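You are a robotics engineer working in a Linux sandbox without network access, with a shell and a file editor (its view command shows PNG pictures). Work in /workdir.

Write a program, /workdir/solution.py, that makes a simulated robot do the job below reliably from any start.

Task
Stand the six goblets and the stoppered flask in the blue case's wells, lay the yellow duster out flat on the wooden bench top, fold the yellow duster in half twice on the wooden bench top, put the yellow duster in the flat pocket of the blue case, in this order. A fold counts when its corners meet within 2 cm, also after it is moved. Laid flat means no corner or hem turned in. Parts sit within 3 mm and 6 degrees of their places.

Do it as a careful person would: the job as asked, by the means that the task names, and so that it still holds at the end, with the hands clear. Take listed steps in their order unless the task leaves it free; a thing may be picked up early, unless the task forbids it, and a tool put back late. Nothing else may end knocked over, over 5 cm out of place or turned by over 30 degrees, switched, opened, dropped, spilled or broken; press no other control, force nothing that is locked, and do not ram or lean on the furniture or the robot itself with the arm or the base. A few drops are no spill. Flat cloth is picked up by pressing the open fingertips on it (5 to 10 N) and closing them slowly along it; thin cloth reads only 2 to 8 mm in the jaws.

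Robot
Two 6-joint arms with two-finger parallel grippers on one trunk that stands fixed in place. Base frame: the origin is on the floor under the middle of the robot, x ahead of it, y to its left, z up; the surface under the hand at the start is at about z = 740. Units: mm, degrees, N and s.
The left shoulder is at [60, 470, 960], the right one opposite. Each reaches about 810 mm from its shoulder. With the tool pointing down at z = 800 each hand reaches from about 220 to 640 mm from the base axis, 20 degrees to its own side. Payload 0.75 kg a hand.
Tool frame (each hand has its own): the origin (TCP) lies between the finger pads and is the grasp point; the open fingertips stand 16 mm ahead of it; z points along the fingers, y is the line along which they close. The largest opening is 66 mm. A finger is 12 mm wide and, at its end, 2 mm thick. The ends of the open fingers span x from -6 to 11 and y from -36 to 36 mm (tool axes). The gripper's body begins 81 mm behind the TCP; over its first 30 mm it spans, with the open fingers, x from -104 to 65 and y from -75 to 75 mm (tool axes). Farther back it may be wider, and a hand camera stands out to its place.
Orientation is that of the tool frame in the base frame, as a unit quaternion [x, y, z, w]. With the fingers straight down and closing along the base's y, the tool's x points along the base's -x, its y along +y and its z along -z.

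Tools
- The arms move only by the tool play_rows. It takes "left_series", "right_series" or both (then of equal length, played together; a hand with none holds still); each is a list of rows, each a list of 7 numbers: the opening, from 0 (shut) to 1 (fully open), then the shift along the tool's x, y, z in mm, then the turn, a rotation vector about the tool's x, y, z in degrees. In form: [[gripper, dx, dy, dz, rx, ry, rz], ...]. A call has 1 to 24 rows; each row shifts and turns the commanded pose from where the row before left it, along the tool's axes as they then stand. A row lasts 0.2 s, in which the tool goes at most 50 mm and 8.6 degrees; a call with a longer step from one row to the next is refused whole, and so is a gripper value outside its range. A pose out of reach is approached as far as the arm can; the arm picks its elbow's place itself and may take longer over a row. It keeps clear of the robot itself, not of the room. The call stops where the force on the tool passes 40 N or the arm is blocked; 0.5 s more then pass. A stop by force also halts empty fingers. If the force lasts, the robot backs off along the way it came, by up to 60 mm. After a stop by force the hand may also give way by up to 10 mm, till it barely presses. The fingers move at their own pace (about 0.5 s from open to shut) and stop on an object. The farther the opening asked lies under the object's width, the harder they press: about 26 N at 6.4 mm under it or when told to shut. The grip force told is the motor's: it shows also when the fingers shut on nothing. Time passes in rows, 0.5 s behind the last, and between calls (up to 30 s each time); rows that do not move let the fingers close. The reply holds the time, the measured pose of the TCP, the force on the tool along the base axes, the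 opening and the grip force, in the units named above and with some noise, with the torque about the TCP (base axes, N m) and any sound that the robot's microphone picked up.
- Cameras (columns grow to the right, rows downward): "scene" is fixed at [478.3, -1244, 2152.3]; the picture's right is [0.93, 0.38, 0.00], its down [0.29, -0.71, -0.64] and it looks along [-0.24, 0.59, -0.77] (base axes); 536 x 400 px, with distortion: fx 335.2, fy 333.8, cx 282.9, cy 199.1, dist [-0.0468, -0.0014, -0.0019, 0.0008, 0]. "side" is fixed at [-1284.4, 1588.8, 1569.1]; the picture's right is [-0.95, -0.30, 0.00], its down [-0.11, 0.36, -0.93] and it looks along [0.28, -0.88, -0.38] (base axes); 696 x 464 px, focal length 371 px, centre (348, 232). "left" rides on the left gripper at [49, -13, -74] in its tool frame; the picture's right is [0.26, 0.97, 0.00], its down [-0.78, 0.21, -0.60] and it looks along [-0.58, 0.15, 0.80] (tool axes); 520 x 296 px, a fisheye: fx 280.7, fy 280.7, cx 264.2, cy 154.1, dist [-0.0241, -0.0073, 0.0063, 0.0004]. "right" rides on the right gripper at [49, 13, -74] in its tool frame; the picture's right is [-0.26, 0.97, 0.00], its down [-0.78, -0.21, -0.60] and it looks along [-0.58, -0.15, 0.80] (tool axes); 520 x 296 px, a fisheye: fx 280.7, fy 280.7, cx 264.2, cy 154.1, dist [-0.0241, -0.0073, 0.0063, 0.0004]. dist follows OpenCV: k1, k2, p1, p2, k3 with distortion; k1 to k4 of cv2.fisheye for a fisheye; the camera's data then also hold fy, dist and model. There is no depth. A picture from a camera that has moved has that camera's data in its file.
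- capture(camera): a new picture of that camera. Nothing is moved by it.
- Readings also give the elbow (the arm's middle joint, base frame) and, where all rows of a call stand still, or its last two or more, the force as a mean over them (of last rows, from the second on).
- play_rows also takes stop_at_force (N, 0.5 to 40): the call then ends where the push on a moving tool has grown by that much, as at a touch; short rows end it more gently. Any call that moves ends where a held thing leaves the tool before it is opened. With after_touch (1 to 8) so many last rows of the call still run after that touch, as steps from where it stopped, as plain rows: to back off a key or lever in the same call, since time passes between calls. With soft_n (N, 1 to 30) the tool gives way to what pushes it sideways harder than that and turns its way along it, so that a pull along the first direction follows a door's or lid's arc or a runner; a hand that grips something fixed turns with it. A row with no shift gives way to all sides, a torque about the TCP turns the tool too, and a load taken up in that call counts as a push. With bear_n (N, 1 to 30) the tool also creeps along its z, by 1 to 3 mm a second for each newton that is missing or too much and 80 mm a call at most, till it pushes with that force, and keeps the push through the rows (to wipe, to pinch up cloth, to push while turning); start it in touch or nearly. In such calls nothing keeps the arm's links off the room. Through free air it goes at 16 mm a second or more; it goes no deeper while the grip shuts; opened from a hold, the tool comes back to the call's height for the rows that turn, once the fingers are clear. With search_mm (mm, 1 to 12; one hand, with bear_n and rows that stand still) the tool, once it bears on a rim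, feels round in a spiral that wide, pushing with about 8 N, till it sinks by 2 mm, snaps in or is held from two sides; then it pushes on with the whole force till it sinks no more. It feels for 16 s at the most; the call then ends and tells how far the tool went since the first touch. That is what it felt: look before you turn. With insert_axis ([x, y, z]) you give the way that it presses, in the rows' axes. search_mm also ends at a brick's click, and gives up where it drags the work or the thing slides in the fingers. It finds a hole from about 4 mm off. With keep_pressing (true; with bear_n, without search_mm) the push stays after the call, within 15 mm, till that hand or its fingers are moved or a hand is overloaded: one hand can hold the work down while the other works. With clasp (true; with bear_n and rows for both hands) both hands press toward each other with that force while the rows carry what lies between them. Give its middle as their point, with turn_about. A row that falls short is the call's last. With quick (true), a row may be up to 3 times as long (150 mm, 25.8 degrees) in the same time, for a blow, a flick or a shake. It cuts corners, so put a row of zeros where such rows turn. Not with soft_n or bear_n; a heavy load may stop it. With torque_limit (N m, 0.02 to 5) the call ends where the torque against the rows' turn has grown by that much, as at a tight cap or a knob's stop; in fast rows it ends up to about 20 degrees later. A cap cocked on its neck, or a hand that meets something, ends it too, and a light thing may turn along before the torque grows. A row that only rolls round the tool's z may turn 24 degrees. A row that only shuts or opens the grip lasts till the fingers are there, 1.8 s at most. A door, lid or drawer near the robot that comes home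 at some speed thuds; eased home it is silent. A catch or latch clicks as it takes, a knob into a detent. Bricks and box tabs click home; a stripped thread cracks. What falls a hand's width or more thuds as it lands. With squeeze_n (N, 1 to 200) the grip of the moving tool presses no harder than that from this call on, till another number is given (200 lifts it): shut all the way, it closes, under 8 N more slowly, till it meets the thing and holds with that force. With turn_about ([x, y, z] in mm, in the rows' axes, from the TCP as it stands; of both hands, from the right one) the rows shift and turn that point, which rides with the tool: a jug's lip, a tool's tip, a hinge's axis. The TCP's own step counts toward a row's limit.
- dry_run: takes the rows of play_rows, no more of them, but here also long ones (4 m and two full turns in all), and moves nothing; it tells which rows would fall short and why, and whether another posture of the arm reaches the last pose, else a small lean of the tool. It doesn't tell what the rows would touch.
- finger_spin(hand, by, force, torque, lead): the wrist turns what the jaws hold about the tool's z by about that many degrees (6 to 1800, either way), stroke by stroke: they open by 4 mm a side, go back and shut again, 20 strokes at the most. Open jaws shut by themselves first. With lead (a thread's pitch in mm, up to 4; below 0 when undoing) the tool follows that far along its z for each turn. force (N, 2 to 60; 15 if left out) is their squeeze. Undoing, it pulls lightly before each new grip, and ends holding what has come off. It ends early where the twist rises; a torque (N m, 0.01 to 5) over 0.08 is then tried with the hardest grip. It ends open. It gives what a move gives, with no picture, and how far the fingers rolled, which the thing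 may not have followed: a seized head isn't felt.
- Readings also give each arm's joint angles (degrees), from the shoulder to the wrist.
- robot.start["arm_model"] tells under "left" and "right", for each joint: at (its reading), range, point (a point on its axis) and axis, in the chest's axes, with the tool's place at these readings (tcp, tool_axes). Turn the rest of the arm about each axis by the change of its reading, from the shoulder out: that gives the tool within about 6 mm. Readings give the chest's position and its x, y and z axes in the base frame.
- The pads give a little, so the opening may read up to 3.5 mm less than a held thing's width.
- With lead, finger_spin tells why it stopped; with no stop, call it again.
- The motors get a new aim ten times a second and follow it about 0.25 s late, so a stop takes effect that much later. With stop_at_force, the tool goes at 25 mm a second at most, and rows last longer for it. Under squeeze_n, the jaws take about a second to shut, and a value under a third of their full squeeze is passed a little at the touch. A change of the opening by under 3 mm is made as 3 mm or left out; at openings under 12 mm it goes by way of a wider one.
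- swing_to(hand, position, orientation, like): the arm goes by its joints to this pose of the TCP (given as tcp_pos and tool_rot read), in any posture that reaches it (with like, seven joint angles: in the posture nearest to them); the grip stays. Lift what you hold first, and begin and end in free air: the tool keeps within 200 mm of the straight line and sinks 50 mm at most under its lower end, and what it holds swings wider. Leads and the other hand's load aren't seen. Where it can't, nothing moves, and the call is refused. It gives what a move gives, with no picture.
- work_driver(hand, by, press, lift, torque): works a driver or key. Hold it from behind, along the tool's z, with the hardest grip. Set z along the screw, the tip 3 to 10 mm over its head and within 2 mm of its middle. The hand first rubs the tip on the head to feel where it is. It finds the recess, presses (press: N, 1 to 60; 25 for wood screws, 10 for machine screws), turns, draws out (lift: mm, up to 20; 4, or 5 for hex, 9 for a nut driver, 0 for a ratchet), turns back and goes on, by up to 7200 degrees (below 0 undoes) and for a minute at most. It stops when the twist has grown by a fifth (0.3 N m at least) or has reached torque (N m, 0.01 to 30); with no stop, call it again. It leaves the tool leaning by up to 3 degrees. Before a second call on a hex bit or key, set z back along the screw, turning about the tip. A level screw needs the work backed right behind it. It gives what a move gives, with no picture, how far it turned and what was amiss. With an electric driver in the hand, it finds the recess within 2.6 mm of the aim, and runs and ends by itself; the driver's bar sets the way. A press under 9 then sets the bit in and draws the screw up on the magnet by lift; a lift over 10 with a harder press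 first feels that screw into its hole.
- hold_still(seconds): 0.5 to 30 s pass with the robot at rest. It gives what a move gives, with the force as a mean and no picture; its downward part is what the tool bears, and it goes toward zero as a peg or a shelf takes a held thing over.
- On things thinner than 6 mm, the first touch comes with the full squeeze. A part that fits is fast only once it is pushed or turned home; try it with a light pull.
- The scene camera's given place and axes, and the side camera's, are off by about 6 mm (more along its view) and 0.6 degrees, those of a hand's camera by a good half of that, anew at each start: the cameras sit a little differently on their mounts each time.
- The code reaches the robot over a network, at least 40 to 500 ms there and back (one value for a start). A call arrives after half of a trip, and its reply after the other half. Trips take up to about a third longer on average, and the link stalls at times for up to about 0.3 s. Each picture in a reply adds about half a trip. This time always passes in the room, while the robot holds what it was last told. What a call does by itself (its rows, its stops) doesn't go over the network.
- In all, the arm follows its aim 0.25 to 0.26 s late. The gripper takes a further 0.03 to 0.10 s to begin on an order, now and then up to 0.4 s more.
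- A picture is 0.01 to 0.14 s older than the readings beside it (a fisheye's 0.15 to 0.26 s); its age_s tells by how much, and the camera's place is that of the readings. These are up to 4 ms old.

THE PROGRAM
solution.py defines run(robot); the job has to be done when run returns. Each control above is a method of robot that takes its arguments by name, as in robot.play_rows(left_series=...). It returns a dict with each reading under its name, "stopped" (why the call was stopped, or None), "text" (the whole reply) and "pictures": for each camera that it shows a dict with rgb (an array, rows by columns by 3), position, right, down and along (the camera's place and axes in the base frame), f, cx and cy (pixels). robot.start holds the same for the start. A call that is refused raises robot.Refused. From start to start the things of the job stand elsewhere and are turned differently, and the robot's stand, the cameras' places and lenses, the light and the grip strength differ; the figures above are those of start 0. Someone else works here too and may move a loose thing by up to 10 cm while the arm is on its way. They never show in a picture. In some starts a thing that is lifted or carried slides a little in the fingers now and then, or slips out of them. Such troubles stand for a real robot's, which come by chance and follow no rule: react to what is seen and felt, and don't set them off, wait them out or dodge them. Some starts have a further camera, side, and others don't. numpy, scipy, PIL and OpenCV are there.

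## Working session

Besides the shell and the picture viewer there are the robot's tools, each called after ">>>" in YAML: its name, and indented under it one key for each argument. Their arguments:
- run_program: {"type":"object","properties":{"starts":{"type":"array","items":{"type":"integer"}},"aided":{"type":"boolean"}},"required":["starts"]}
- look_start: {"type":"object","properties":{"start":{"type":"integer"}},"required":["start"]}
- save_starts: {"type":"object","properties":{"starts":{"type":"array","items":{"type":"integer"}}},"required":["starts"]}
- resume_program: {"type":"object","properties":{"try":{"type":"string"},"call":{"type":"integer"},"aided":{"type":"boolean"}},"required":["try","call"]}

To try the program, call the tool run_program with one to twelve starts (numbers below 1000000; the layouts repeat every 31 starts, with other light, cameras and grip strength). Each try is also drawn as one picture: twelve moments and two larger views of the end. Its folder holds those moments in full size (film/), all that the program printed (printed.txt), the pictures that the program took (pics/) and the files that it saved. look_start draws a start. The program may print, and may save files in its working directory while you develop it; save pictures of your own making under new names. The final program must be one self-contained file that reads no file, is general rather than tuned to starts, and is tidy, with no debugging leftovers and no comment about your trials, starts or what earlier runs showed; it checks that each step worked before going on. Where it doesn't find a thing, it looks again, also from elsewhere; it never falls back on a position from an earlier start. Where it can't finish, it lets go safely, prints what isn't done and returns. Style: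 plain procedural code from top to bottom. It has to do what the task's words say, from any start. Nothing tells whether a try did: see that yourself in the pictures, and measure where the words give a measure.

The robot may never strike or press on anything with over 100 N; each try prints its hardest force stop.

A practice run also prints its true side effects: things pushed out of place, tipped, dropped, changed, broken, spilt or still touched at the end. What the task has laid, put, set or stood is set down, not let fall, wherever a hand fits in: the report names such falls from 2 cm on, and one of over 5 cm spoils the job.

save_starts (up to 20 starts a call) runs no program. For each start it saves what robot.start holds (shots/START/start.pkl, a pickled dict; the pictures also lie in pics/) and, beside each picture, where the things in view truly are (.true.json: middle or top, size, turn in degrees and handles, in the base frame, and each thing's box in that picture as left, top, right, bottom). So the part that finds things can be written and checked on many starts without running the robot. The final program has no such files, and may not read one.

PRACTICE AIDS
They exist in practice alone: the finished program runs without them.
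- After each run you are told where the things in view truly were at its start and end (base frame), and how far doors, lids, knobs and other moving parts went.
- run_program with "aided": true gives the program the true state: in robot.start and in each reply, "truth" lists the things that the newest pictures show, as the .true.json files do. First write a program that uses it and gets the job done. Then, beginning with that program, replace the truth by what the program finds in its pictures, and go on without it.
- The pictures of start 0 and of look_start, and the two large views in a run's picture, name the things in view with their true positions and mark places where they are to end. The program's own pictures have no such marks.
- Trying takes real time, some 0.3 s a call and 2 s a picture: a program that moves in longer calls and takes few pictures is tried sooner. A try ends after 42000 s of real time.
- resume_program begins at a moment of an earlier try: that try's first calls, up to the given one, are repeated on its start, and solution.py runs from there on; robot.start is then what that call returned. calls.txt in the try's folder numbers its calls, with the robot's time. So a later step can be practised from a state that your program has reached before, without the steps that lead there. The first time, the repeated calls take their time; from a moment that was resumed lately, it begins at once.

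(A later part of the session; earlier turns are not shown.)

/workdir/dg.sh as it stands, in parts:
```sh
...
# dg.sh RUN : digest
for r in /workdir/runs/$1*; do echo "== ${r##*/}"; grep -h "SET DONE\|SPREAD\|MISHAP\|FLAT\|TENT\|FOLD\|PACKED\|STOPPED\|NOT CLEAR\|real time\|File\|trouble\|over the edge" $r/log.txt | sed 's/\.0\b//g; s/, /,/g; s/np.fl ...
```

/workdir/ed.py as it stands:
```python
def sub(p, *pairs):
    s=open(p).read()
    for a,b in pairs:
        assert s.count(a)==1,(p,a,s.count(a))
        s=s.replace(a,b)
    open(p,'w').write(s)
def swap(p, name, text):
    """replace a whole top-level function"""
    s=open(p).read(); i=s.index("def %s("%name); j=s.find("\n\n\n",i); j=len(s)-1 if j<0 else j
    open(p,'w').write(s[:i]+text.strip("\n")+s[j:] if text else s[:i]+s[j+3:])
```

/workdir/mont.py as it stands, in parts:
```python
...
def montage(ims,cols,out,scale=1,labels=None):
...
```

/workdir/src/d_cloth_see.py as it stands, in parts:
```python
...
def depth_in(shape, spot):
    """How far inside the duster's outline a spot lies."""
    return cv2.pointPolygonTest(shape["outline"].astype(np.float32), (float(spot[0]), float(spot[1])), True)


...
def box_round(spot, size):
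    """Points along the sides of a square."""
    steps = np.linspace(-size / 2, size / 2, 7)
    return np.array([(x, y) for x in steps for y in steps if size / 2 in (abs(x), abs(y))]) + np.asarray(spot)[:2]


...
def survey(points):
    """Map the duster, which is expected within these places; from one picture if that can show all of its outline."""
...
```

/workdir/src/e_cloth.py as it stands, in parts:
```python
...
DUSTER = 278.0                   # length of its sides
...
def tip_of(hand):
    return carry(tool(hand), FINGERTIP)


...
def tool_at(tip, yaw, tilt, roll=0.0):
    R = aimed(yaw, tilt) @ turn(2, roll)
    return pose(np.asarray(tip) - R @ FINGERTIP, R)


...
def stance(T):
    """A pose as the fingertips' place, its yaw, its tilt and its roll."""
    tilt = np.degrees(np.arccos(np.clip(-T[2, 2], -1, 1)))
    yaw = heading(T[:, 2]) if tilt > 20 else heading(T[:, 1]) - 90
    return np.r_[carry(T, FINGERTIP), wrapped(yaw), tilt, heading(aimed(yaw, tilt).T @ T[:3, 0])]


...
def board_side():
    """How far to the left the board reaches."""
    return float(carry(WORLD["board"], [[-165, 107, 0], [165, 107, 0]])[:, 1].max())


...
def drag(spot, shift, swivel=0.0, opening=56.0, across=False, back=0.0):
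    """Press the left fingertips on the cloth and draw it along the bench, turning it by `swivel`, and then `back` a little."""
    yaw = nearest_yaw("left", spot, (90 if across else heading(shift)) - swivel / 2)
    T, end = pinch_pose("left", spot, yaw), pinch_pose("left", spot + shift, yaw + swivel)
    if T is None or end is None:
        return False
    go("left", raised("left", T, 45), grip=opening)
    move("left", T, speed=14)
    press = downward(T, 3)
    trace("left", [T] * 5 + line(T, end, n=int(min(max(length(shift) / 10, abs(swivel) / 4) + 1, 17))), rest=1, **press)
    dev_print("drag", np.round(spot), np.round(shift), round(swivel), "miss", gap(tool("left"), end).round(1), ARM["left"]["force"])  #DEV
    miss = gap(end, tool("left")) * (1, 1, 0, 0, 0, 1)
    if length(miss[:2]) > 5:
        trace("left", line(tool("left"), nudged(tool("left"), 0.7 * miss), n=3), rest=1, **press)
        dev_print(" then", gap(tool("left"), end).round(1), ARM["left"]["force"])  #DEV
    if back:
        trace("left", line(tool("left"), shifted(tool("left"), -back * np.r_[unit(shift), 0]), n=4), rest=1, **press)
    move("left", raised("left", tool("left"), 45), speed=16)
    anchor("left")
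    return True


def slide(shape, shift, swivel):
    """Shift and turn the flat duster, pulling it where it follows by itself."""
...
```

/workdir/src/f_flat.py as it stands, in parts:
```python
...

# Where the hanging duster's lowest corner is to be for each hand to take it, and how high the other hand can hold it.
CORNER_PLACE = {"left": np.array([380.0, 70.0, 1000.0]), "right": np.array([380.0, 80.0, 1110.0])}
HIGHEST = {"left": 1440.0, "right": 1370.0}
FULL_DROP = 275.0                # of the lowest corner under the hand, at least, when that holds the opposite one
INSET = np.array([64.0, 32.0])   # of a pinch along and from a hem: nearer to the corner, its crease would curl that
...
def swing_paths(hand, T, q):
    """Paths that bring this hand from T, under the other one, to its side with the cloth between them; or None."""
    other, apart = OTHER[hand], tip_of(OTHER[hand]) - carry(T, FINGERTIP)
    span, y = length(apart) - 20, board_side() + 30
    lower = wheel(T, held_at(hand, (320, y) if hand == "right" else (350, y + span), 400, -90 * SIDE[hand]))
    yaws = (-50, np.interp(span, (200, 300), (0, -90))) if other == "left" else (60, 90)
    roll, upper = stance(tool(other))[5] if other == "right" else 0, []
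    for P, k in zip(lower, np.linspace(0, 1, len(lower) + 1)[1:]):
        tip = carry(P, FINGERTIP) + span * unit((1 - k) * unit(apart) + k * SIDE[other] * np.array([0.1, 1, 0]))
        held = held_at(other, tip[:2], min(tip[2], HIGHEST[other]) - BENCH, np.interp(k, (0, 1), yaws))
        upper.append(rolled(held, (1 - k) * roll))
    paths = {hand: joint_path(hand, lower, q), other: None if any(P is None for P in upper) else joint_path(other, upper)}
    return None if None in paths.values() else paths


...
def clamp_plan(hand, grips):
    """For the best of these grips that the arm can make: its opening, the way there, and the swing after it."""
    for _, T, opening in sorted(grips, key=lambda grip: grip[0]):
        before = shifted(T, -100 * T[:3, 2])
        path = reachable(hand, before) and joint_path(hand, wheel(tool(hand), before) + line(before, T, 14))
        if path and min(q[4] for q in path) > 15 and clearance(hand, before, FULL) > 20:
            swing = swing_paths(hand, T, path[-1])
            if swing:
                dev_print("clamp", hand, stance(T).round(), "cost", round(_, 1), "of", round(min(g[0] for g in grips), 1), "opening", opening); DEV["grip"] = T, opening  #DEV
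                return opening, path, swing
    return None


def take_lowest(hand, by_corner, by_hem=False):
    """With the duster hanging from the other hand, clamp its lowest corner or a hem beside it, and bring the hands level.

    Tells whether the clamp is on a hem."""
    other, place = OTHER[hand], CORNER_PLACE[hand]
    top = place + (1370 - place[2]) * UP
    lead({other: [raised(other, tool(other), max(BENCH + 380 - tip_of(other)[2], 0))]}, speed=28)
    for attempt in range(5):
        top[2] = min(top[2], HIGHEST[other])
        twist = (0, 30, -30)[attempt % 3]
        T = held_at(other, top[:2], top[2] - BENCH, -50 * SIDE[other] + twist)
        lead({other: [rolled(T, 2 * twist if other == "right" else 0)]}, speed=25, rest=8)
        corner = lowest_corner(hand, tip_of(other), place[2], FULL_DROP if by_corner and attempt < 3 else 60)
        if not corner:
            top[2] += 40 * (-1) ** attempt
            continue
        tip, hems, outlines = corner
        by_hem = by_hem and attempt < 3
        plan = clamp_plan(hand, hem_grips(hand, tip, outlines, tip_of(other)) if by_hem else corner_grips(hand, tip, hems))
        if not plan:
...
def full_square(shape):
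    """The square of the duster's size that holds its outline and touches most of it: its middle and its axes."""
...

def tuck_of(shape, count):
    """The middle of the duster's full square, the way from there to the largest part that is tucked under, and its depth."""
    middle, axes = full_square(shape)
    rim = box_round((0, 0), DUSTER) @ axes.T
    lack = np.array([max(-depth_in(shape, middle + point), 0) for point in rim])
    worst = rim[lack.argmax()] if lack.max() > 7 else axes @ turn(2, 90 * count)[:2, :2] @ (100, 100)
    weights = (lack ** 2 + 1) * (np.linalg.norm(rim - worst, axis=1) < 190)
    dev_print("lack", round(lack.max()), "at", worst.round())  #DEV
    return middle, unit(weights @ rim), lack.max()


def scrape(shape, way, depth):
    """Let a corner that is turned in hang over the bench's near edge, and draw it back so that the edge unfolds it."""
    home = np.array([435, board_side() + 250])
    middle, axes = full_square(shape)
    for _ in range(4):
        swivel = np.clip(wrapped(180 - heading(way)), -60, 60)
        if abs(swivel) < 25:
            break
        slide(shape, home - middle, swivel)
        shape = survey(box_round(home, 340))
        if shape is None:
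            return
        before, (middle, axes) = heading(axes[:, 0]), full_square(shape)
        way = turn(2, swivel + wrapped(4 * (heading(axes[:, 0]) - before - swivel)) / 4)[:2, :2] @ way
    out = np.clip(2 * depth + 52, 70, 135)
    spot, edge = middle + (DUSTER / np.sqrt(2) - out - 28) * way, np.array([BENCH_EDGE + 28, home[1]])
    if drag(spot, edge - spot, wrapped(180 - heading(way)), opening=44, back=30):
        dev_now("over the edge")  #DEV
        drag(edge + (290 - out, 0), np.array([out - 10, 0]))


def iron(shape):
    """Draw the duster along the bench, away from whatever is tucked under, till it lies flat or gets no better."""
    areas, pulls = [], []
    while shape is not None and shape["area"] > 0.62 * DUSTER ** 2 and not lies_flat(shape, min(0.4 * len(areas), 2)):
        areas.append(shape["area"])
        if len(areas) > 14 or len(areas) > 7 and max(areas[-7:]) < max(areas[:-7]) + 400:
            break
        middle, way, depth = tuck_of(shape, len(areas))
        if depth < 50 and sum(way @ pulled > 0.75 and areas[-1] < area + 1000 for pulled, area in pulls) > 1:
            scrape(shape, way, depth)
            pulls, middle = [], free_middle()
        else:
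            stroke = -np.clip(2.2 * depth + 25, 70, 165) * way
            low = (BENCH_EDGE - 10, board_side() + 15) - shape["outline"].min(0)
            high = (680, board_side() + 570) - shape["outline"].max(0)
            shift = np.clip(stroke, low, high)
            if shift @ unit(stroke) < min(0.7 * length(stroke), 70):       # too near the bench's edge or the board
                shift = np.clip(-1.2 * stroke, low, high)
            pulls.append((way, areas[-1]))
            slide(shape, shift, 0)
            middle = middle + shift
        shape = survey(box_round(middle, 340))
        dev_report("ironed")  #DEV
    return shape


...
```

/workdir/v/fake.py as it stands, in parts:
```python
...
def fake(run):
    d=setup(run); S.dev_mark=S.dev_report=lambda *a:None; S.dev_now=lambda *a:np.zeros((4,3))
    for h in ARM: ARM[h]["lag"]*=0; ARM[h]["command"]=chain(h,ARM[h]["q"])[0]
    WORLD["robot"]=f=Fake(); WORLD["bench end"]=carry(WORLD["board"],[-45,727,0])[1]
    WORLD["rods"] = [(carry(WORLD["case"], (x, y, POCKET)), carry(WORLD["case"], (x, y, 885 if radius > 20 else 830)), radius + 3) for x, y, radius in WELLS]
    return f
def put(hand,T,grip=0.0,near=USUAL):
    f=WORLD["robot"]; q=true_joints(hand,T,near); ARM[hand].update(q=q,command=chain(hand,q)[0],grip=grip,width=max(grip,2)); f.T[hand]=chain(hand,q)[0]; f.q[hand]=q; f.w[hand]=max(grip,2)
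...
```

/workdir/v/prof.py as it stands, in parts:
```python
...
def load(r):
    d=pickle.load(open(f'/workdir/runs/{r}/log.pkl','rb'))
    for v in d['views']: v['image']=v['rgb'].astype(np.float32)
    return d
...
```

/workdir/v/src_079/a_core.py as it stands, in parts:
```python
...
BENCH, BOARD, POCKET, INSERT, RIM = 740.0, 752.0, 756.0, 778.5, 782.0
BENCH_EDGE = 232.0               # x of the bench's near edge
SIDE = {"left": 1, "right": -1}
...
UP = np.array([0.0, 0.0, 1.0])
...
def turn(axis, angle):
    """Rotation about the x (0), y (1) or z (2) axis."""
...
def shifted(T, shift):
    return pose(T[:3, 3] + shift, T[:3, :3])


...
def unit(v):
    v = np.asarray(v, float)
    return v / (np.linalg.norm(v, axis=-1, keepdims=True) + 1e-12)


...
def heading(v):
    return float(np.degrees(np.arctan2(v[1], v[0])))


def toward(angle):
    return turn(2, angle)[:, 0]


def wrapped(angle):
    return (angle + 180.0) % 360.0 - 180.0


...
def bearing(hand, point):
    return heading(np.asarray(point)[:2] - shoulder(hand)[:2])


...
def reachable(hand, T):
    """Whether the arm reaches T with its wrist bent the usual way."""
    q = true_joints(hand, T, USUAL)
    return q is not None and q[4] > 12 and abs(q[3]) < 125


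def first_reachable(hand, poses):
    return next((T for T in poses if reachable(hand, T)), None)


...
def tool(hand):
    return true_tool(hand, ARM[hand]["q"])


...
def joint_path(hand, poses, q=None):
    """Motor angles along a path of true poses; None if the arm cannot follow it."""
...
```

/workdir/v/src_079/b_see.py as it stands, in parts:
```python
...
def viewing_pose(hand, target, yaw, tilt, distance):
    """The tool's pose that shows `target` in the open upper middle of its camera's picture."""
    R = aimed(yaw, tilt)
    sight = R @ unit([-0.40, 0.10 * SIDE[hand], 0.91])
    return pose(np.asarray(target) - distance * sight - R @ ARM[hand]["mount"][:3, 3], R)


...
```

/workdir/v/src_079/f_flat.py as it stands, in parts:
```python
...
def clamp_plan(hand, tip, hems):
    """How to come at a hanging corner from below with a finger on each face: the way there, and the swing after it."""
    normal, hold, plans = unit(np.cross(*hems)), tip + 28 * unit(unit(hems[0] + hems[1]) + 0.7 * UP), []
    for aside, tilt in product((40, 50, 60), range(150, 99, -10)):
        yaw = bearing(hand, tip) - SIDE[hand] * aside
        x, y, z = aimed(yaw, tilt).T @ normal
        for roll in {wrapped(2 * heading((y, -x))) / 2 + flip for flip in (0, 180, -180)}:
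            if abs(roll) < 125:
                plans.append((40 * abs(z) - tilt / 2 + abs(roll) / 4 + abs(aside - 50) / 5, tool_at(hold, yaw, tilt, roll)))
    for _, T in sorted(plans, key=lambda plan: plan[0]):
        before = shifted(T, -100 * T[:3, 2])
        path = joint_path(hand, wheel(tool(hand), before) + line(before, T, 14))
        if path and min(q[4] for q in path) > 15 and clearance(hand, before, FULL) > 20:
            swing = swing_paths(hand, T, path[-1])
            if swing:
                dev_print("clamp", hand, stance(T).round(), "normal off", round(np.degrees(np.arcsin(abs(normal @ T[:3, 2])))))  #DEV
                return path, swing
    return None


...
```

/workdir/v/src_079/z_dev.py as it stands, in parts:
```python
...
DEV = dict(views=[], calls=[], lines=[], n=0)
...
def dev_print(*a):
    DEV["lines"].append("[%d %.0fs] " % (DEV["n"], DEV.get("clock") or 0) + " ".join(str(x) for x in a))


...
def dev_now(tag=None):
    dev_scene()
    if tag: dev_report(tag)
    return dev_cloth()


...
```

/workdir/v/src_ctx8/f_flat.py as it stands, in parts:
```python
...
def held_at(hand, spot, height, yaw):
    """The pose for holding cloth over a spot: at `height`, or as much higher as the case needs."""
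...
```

```bash
cd /workdir && python3 - <<'E'
from ed import *
sub('src/f_flat.py',("path = reachable(hand, before) and joint_path(","path = joint_path("))
E
./build.sh t_cloth; cd v; cat > t_place.py <<'E'
from fake import *
for run in ('079_start13','079_start2'):
  f=fake(run); print(run,board_side())
  for x,y,z in ((380,70,1370),(380,30,1390),(380,0,1410),(380,-30,1430),(380,-60,1440),(420,0,1380),(420,-40,1400)):
        T=held_at('right',np.array([x,y]),z-BENCH,50)
        if T is None: continue
        put('right',T); hold=np.array([x,y,z-325+85.]); tip=hold-85*UP
        views=[any(reachable('left',viewing_pose('left',tip+30*UP-l*UP,bearing('left',hold)+s,t,280)) for l in (0,30) for t in range(45,66,3)) for s in (30,10,-10,-30,-50)]
        put('left',first_reachable('left',[viewing_pose('left',tip+30*UP-l*UP,bearing('left',hold)-50,t,280) for l in (0,30,60,120) for t in sorted(range(24,79,3),key=lambda t:abs(t-54))]),66.)
        best=[[next((t for t in range(170,109,-10) if clamp_plan('left',[(0,tool_at(hold,bearing('left',hold)-aside,t,roll),50)])),0) for aside in (25,40,55,70,90)] for roll in (-70,0,70)]
        print((x,y,z),'Rtilt',round(stance(T)[4]),'views',sum(views),best)
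E
time python3 t_place.py
```

```text
079_start13 -9.878405329713217
(380, 70, 1370) Rtilt 88 views 5 [[140, 140, 130, 130, 120], [140, 140, 130, 130, 120], [0, 0, 0, 0, 0]]
(380, 30, 1390) Rtilt 86 views 5 [[140, 150, 140, 140, 150], [140, 140, 140, 140, 140], [0, 0, 0, 0, 140]]
(380, 0, 1410) Rtilt 86 views 5 [[150, 160, 160, 160, 0], [150, 160, 160, 160, 0], [0, 0, 0, 0, 0]]
(380, -30, 1430) Rtilt 86 views 5 [[150, 160, 160, 160, 0], [150, 160, 160, 160, 0], [0, 0, 0, 110, 0]]
(380, -60, 1440) Rtilt 84 views 5 [[150, 160, 160, 150, 0], [150, 160, 160, 150, 0], [0, 0, 0, 120, 0]]
(420, 0, 1380) Rtilt 84 views 5 [[150, 160, 160, 150, 0], [150, 160, 160, 150, 0], [0, 0, 0, 0, 0]]
(420, -40, 1400) Rtilt 82 views 5 [[150, 160, 150, 130, 0], [150, 160, 150, 140, 0], [0, 0, 0, 110, 0]]
079_start2 88.43880926721991
(380, 70, 1370) Rtilt 88 views 5 [[130, 140, 130, 130, 110], [130, 130, 130, 130, 110], [0, 0, 0, 0, 110]]
(380, 30, 1390) Rtilt 86 views 5 [[140, 140, 140, 140, 140], [140, 140, 140, 140, 140], [0, 0, 0, 0, 140]]
(380, 0, 1410) Rtilt 86 views 5 [[150, 160, 160, 150, 0], [150, 160, 160, 160, 0], [0, 0, 0, 0, 0]]
(380, -30, 1430) Rtilt 86 views 5 [[150, 160, 160, 160, 0], [150, 160, 160, 160, 0], [0, 0, 0, 110, 0]]
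(380, -60, 1440) Rtilt 84 views 5 [[150, 160, 160, 150, 0], [150, 160, 160, 150, 0], [0, 0, 0, 120, 0]]
(420, 0, 1380) Rtilt 82 views 5 [[150, 160, 150, 150, 0], [150, 160, 160, 150, 0], [0, 0, 0, 0, 0]]
(420, -40, 1400) Rtilt 82 views 5 [[150, 150, 150, 130, 0], [150, 160, 150, 140, 0], [0, 0, 0, 120, 0]]
real	0m12.502s
user	0m11.636s
sys	0m0.561s
```

```bash
cd /workdir && python3 - <<'E'
from ed import *
p='src/f_flat.py'
sub(p,('''# Where the hanging duster's lowest corner is to be for each hand to take it, and how high the other hand can hold it.
CORNER_PLACE = {"left": np.array([380.0, 70.0, 1000.0]), "right": np.array([380.0, 80.0, 1110.0])}
HIGHEST = {"left": 1440.0, "right": 1370.0}
''','''# Where the hanging duster's lowest corner is to be for each hand to reach it from below.
CORNER_PLACE = {"left": np.array([380.0, -15.0, 1095.0]), "right": np.array([380.0, 80.0, 1110.0])}
'''),
("min(tip[2], HIGHEST[other]) - BENCH","min(tip[2], tip_of(other)[2]) - BENCH"),
("top = place + (1370 - place[2]) * UP","top = place + (325 if by_corner else 260) * UP"),
('''        top[2] = min(top[2], HIGHEST[other])
        twist = (0, 30, -30)[attempt % 3]
        T = held_at(other, top[:2], top[2] - BENCH, -50 * SIDE[other] + twist)
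''','''        top[2], twist = min(top[2], 1440), (0, 30, -30)[attempt % 3]
        poses = (held_at(other, top[:2], top[2] - BENCH - lower, -50 * SIDE[other] + twist) for lower in range(0, 120, 15))
        T = next((T for T in poses if T is not None), None)
'''))
swap(p,'tuck_of','''
def tuck_of(shape, count):
    """The middle of the duster's full square, the way from there to the largest part that is tucked under, its depth,
    and how far from the middle it ends."""
    middle, axes = full_square(shape)
    rim = box_round((0, 0), DUSTER) @ axes.T
    lack = np.array([max(-depth_in(shape, middle + point), 0) for point in rim])
    if lack.max() < 7:
        return middle, axes @ toward(90 * count + 45)[:2], 0, 0.68 * DUSTER
    part = (np.linalg.norm(rim - rim[lack.argmax()], axis=1) < 190) & (lack > 0.3 * lack.max())
    folds = shape["outline"][cdist(middle + rim[part], shape["outline"]).argmin(1)] - middle
    way = unit(lack[part] @ (rim[part] - folds))
    dev_print("lack", round(lack.max()), "at", rim[lack.argmax()].round(), "way", round(heading(way)), "ends", round(np.min((2 * folds - rim[part]) @ way)))  #DEV
    return middle, way, lack.max(), np.min((2 * folds - rim[part]) @ way)
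''')
swap(p,'scrape','''
def scrape(shape, way, end):
    """Let what is turned in hang over the bench's near edge, and draw it back so that the edge unfolds it."""
    middle, axes = full_square(shape)
    home = np.array([BENCH_EDGE + 12 + np.max((shape["outline"] - middle) @ way), board_side() + 250])
    for _ in range(4):
        swivel = np.clip(wrapped(180 - heading(way)), -60, 60)
        if abs(swivel) < 20 and middle[0] < home[0] + 45:
            break
        slide(shape, home + (abs(swivel) > 59) * np.array([60, 0]) - middle, swivel)
        shape = survey(box_round(home, 340))
        if shape is None:
            return
        before, (middle, axes) = heading(axes[:, 0]), full_square(shape)
        way = turn(2, swivel + wrapped(4 * (heading(axes[:, 0]) - before - swivel)) / 4)[:2, :2] @ way
    reach, held = DUSTER / 2 * np.abs(way @ axes).sum(), max(end - 82, -100)
    out = reach - held - 28
    back = max(out - np.interp(reach, (0.55 * DUSTER, 0.7 * DUSTER), (30, 100)), 30)     # what then hangs cannot pull the rest down
    spot, edge = middle + held * way, np.array([BENCH_EDGE + 28, np.clip(middle[1], home[1] - 40, home[1] + 120)])
    dev_print("scrape out", round(out), "back", round(back), "held", round(held))  #DEV
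    if drag(spot, edge - spot, wrapped(180 - heading(way)), opening=44, back=back):
        dev_now("over the edge")  #DEV
        drag(edge + (back + held + reach / 2, 0), np.array([out - back + 30, 0]))
''')
sub(p,("middle, way, depth = tuck_of(shape, len(areas))","middle, way, depth, end = tuck_of(shape, len(areas))"),
("if depth < 50 and sum(","if end > -35 and sum("),("scrape(shape, way, depth)","scrape(shape, way, end)"))
sub('src/e_cloth.py',("""shifted(tool("left"), -back * np.r_[unit(shift), 0]), n=4), rest=1, **press)""","""shifted(tool("left"), (back, 0, 0)), n=int(back / 10) + 1), rest=1, **press)"""),
("and then `back` a little.","and then `back` from the robot."))
E
./build.sh t_cloth; python3 - <<'E'
import pickle,cv2,numpy as np
from mont import montage
ims=[];lab=[]
for r,ids in (('079_start14',(141,147,148,150,152)),('079_start2',(191,203,212,217,218))):
    L=pickle.load(open('runs/%s/log.pkl'%r,'rb'))
    for i in ids: ims.append(L['shown'][i][40:360,40:360,::-1].copy()); lab.append(str(i))
montage(ims,5,'v/a.png',0.95,lab)
E
awk '{n=substr($1,2)+0; if(n>=608)print}' runs/079_start14/log.txt | grep -v "map view\|MARK\|case [0-9]" | sed 's/\.0\b//g; s/, /,/g; s/ {}//; s/ miss.*//; s/  */ /g; s/np.float64//g; s/^\[[0-9]* [0-9]*s\]//' | cut -c1-190
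```

```text
 ironed open 0.98 top 749 corners [[255,393,743],[529,386,742],[513,114,741],[250,122,743]] sides [274,273,263,271,380,385]
 flat? 77002 sides [276. 274. 281. 277.] dents [4.7 7.9 5.5 3.6] hollow 7.4 doubt 0
 flat? 77002 sides [276. 274. 281. 277.] dents [4.7 7.9 5.5 3.6] hollow 7.4 doubt 0
 FLAT open 0.98 top 749 corners [[255,393,743],[529,386,742],[513,114,741],[250,122,743]] sides [274,273,263,271,380,385]
 frame [[244,123],[519,119],[534,392],[254,400]] goal [404. 215.] skew 6.9
 open 0.98 top 749 corners [[255,393,743],[529,386,742],[513,114,741],[250,122,743]] sides [274,273,263,271,380,385]
 hem -1 29 from 63 to 147 slope 0.5 at 136.8
 hem 1 12 from 0 to 102 slope 4.3 at 132.4
 hems right view 137 [136.8 132.4] true [-130.4 132.6] along [-16. -13.] tilt 32
 aim right shift -0.8 extra -9.6 size 278 269.3
 hem -1 23 from -6 to 60 slope -0.5 at 145.7
 hem 1 18 from -6 to 144 slope -0.1 at 132.5
 hems left view 138 [145.7 132.5] true [-141. 132.9] along [ -5. -11.] tilt 0
 aim left shift -7 extra -3.4 size 278 278.2
 pinch right [383. 135. 744.] yaw 77 tilt 32 down [-0.5 -0.5 -1. 0.4 0. -0.1] [ -7. -11.6 9.1]
 pinch left [391. 381. 744.] yaw -93 tilt 0 down [-1.6 0.5 0.1 0.3 0.2 0.1] [-2.5 1. 11.1]
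 width 1.8
 width 1.7
 pinched open 0.89 top 769 corners [[279,398,744],[520,387,742],[500,111,741],[264,124,743]] sides [241,276,236,274,362,367]
 tent open 0.77 top 809 corners [[301,399,744],[503,390,742],[490,114,741],[272,131,745]] sides [202,276,218,270,342,347]
 hem -1 33 from -6 to 90 slope 2 at 101.8
 hem 1 23 from -6 to 144 slope 2 at 107.2
 hems left view 139 [101.8 107.2] true [-95.5 104.5] along [-14. -18.] tilt 0
 hem -1 36 from 18 to 144 slope -3.6 at 113.6
 hems right view 140 [113.6 nan] true [-108. 110.3] along [-11. -14.] tilt 32
 TENT excess {'left': (11.8),'right': (nan)} along 6.9
 stretch [ 0.3 22.4 -4.8] span 261 [(1.8,array([ 6.2,-2.7,-0.5])),(1.7,array([15.3,20.4,-1.2]))]
 skew 6.9 drift 28
 hanging open 0.09 top 920 corners [[440,371,781],[451,375,782],[438,102,789],[428,104,786]] sides [12,273,11,267,269,272]
 FOLD1 area 38565 sides [134,281,140,279] dents [1,10,7,3] open 0.50 corners [[420,348,741],[424,350,743],[414,75,741],[413,74,741]] APART [1,5]
 bench end 651 0.2850226 [ 280. 509. 1304.] board says 655.3357657690104
 felt [389.8 655.1 716.2] seen 651 [ 4.8 7.8 -4.1]
 to end [ 0. 318.] 1 size 278
 drag [356. 300.] [ 1. 170.] 1
 then [ 8.2 0.6 1.5 -0.5 -3. 0.3] [ 5.2 -2. 7.9]
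 to end [ 0. 157.] 3 size 278
 drag [360. 461.] [ 3. 117.] 3
 to end [ 0. 44.] 1 size 278
 drag [367. 574.] [ 1. 44.] 1
 to end [0. 7.] 0 size 278
 drag [372. 611.] [-0. 7.] 0
 to end [ 0. -0.] 0 size 278
 at end area 38565 sides [139,277,143,279] dents [39,50,319,318] open 0.49 corners [[439,666,723],[443,679,728],[441,406,741],[440,405,741]] APART [1,14]
 clamp tip [393.5 655.1 741.6] 8.3 [-6.5 -8.8 7.4] [392. 656. 741. -90. 56. -90.]
 clamped open 0.5 top 754 corners [[434,665,727],[442,685,746],[443,408,741],[441,406,741]] sides [29,277,2,260,258,279]
 FOLD2 area 19725 sides [142,153,143,124] dents [1,8,7,7] open 0.26 corners [[438,416,759],[444,389,741],[447,406,741],[443,404,741]] APART [4,15,17,22,23,33]
 drag [403. 424.] [ 2. 170.] 91
 then [ 4.4 2.2 1.7 0.1 -1. 0.4] [ 3. -0.3 2.7]
 turned area 19787 sides [127,141,154,142] dents [13,1,8,7] open 0.25 corners [[422,626,759],[448,633,741],[431,635,741],[433,632,741]] APART [4,15,17,22,22,32]
 to end [ 0. 45.] 4 size 141
 drag [367. 574.] [ 4. 44.] 4
 to end [0. 2.] 0 size 141
 at end area 19787 sides [128,139,153,145] dents [13,6,49,40] open 0.25 corners [[425,673,756],[451,678,733],[435,676,729],[437,674,730]] APART [3,15,17,29,29,35]
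 clamp tip [413.3 653.3 746.3] 3.6 [-7.7 -9.5 13.6] [412. 656. 741. -90. 56. -90.]
 clamped open 0.25 top 770 corners [[428,670,757],[454,678,755],[436,678,757],[438,675,755]] sides [27,18,4,11,11,16]
 glance view 152 n 1 area 16947 open 0.23
 PACKED area 16947 sides [125,135,116,145] dents [8,3,3,5] open 0.23 corners [[437,-14,774],[452,-5,758],[433,-2,758],[434,-3,757]] APART [2,18,19,21,21,23]
 room [29. 25. 25. 20.]
 END open 0.23 top 787 corners [[437,-14,774],[452,-5,758],[433,-2,758],[434,-3,757]] sides [23,19,2,21,21,18]
 real time 5124
```

View /workdir/v/a.png

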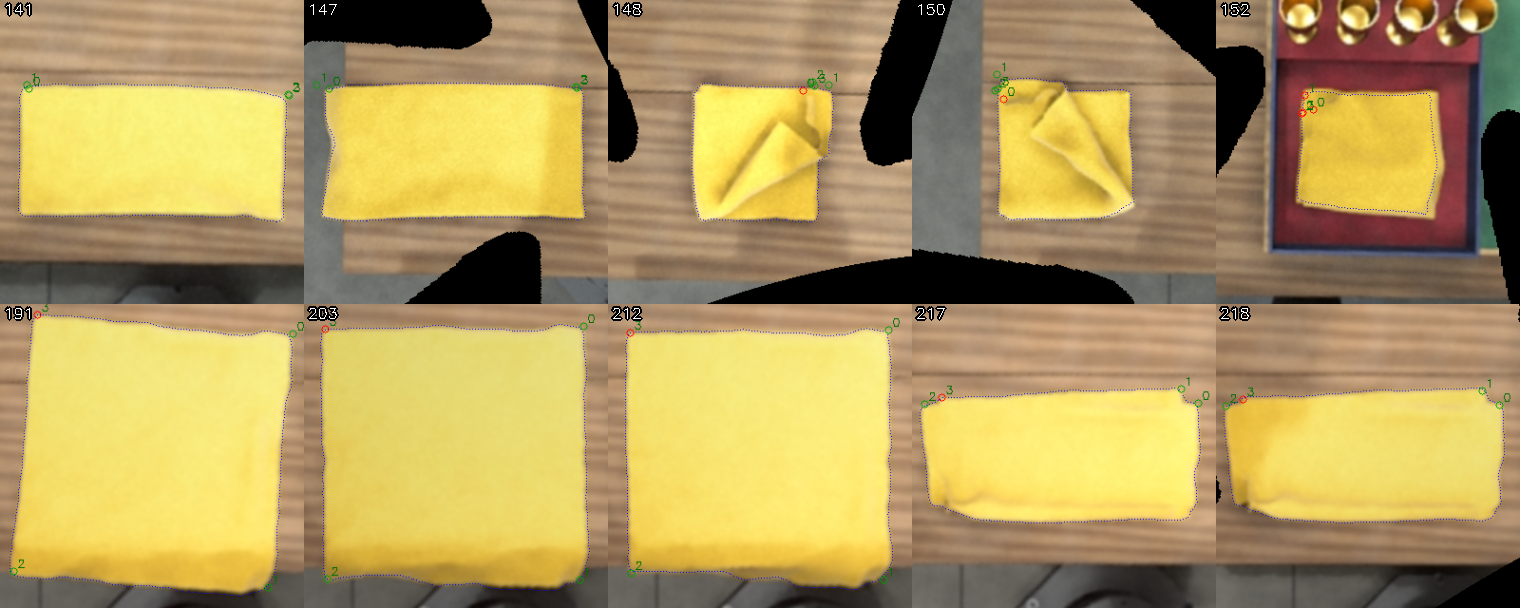

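```bash
cd /workdir && wc -l src/*.py
```

```text
   433 src/a_core.py
   339 src/b_see.py
    78 src/c_room.py
   278 src/d_cloth_see.py
   253 src/e_cloth.py
   323 src/f_flat.py
   263 src/f_fold.py
    86 src/f_pack.py
   300 src/g_set_see.py
   420 src/h_set.py
    38 src/i_run.py
     7 src/t_cloth.py
     7 src/t_fold.py
     6 src/t_fold1.py
     6 src/t_full.py
     7 src/t_lib.py
     7 src/t_pack.py
    23 src/t_pinch.py
    11 src/t_respread.py
    11 src/t_scrape.py
     5 src/t_set.py
    18 src/t_tent.py
   176 src/z_dev.py
  3095 total
```

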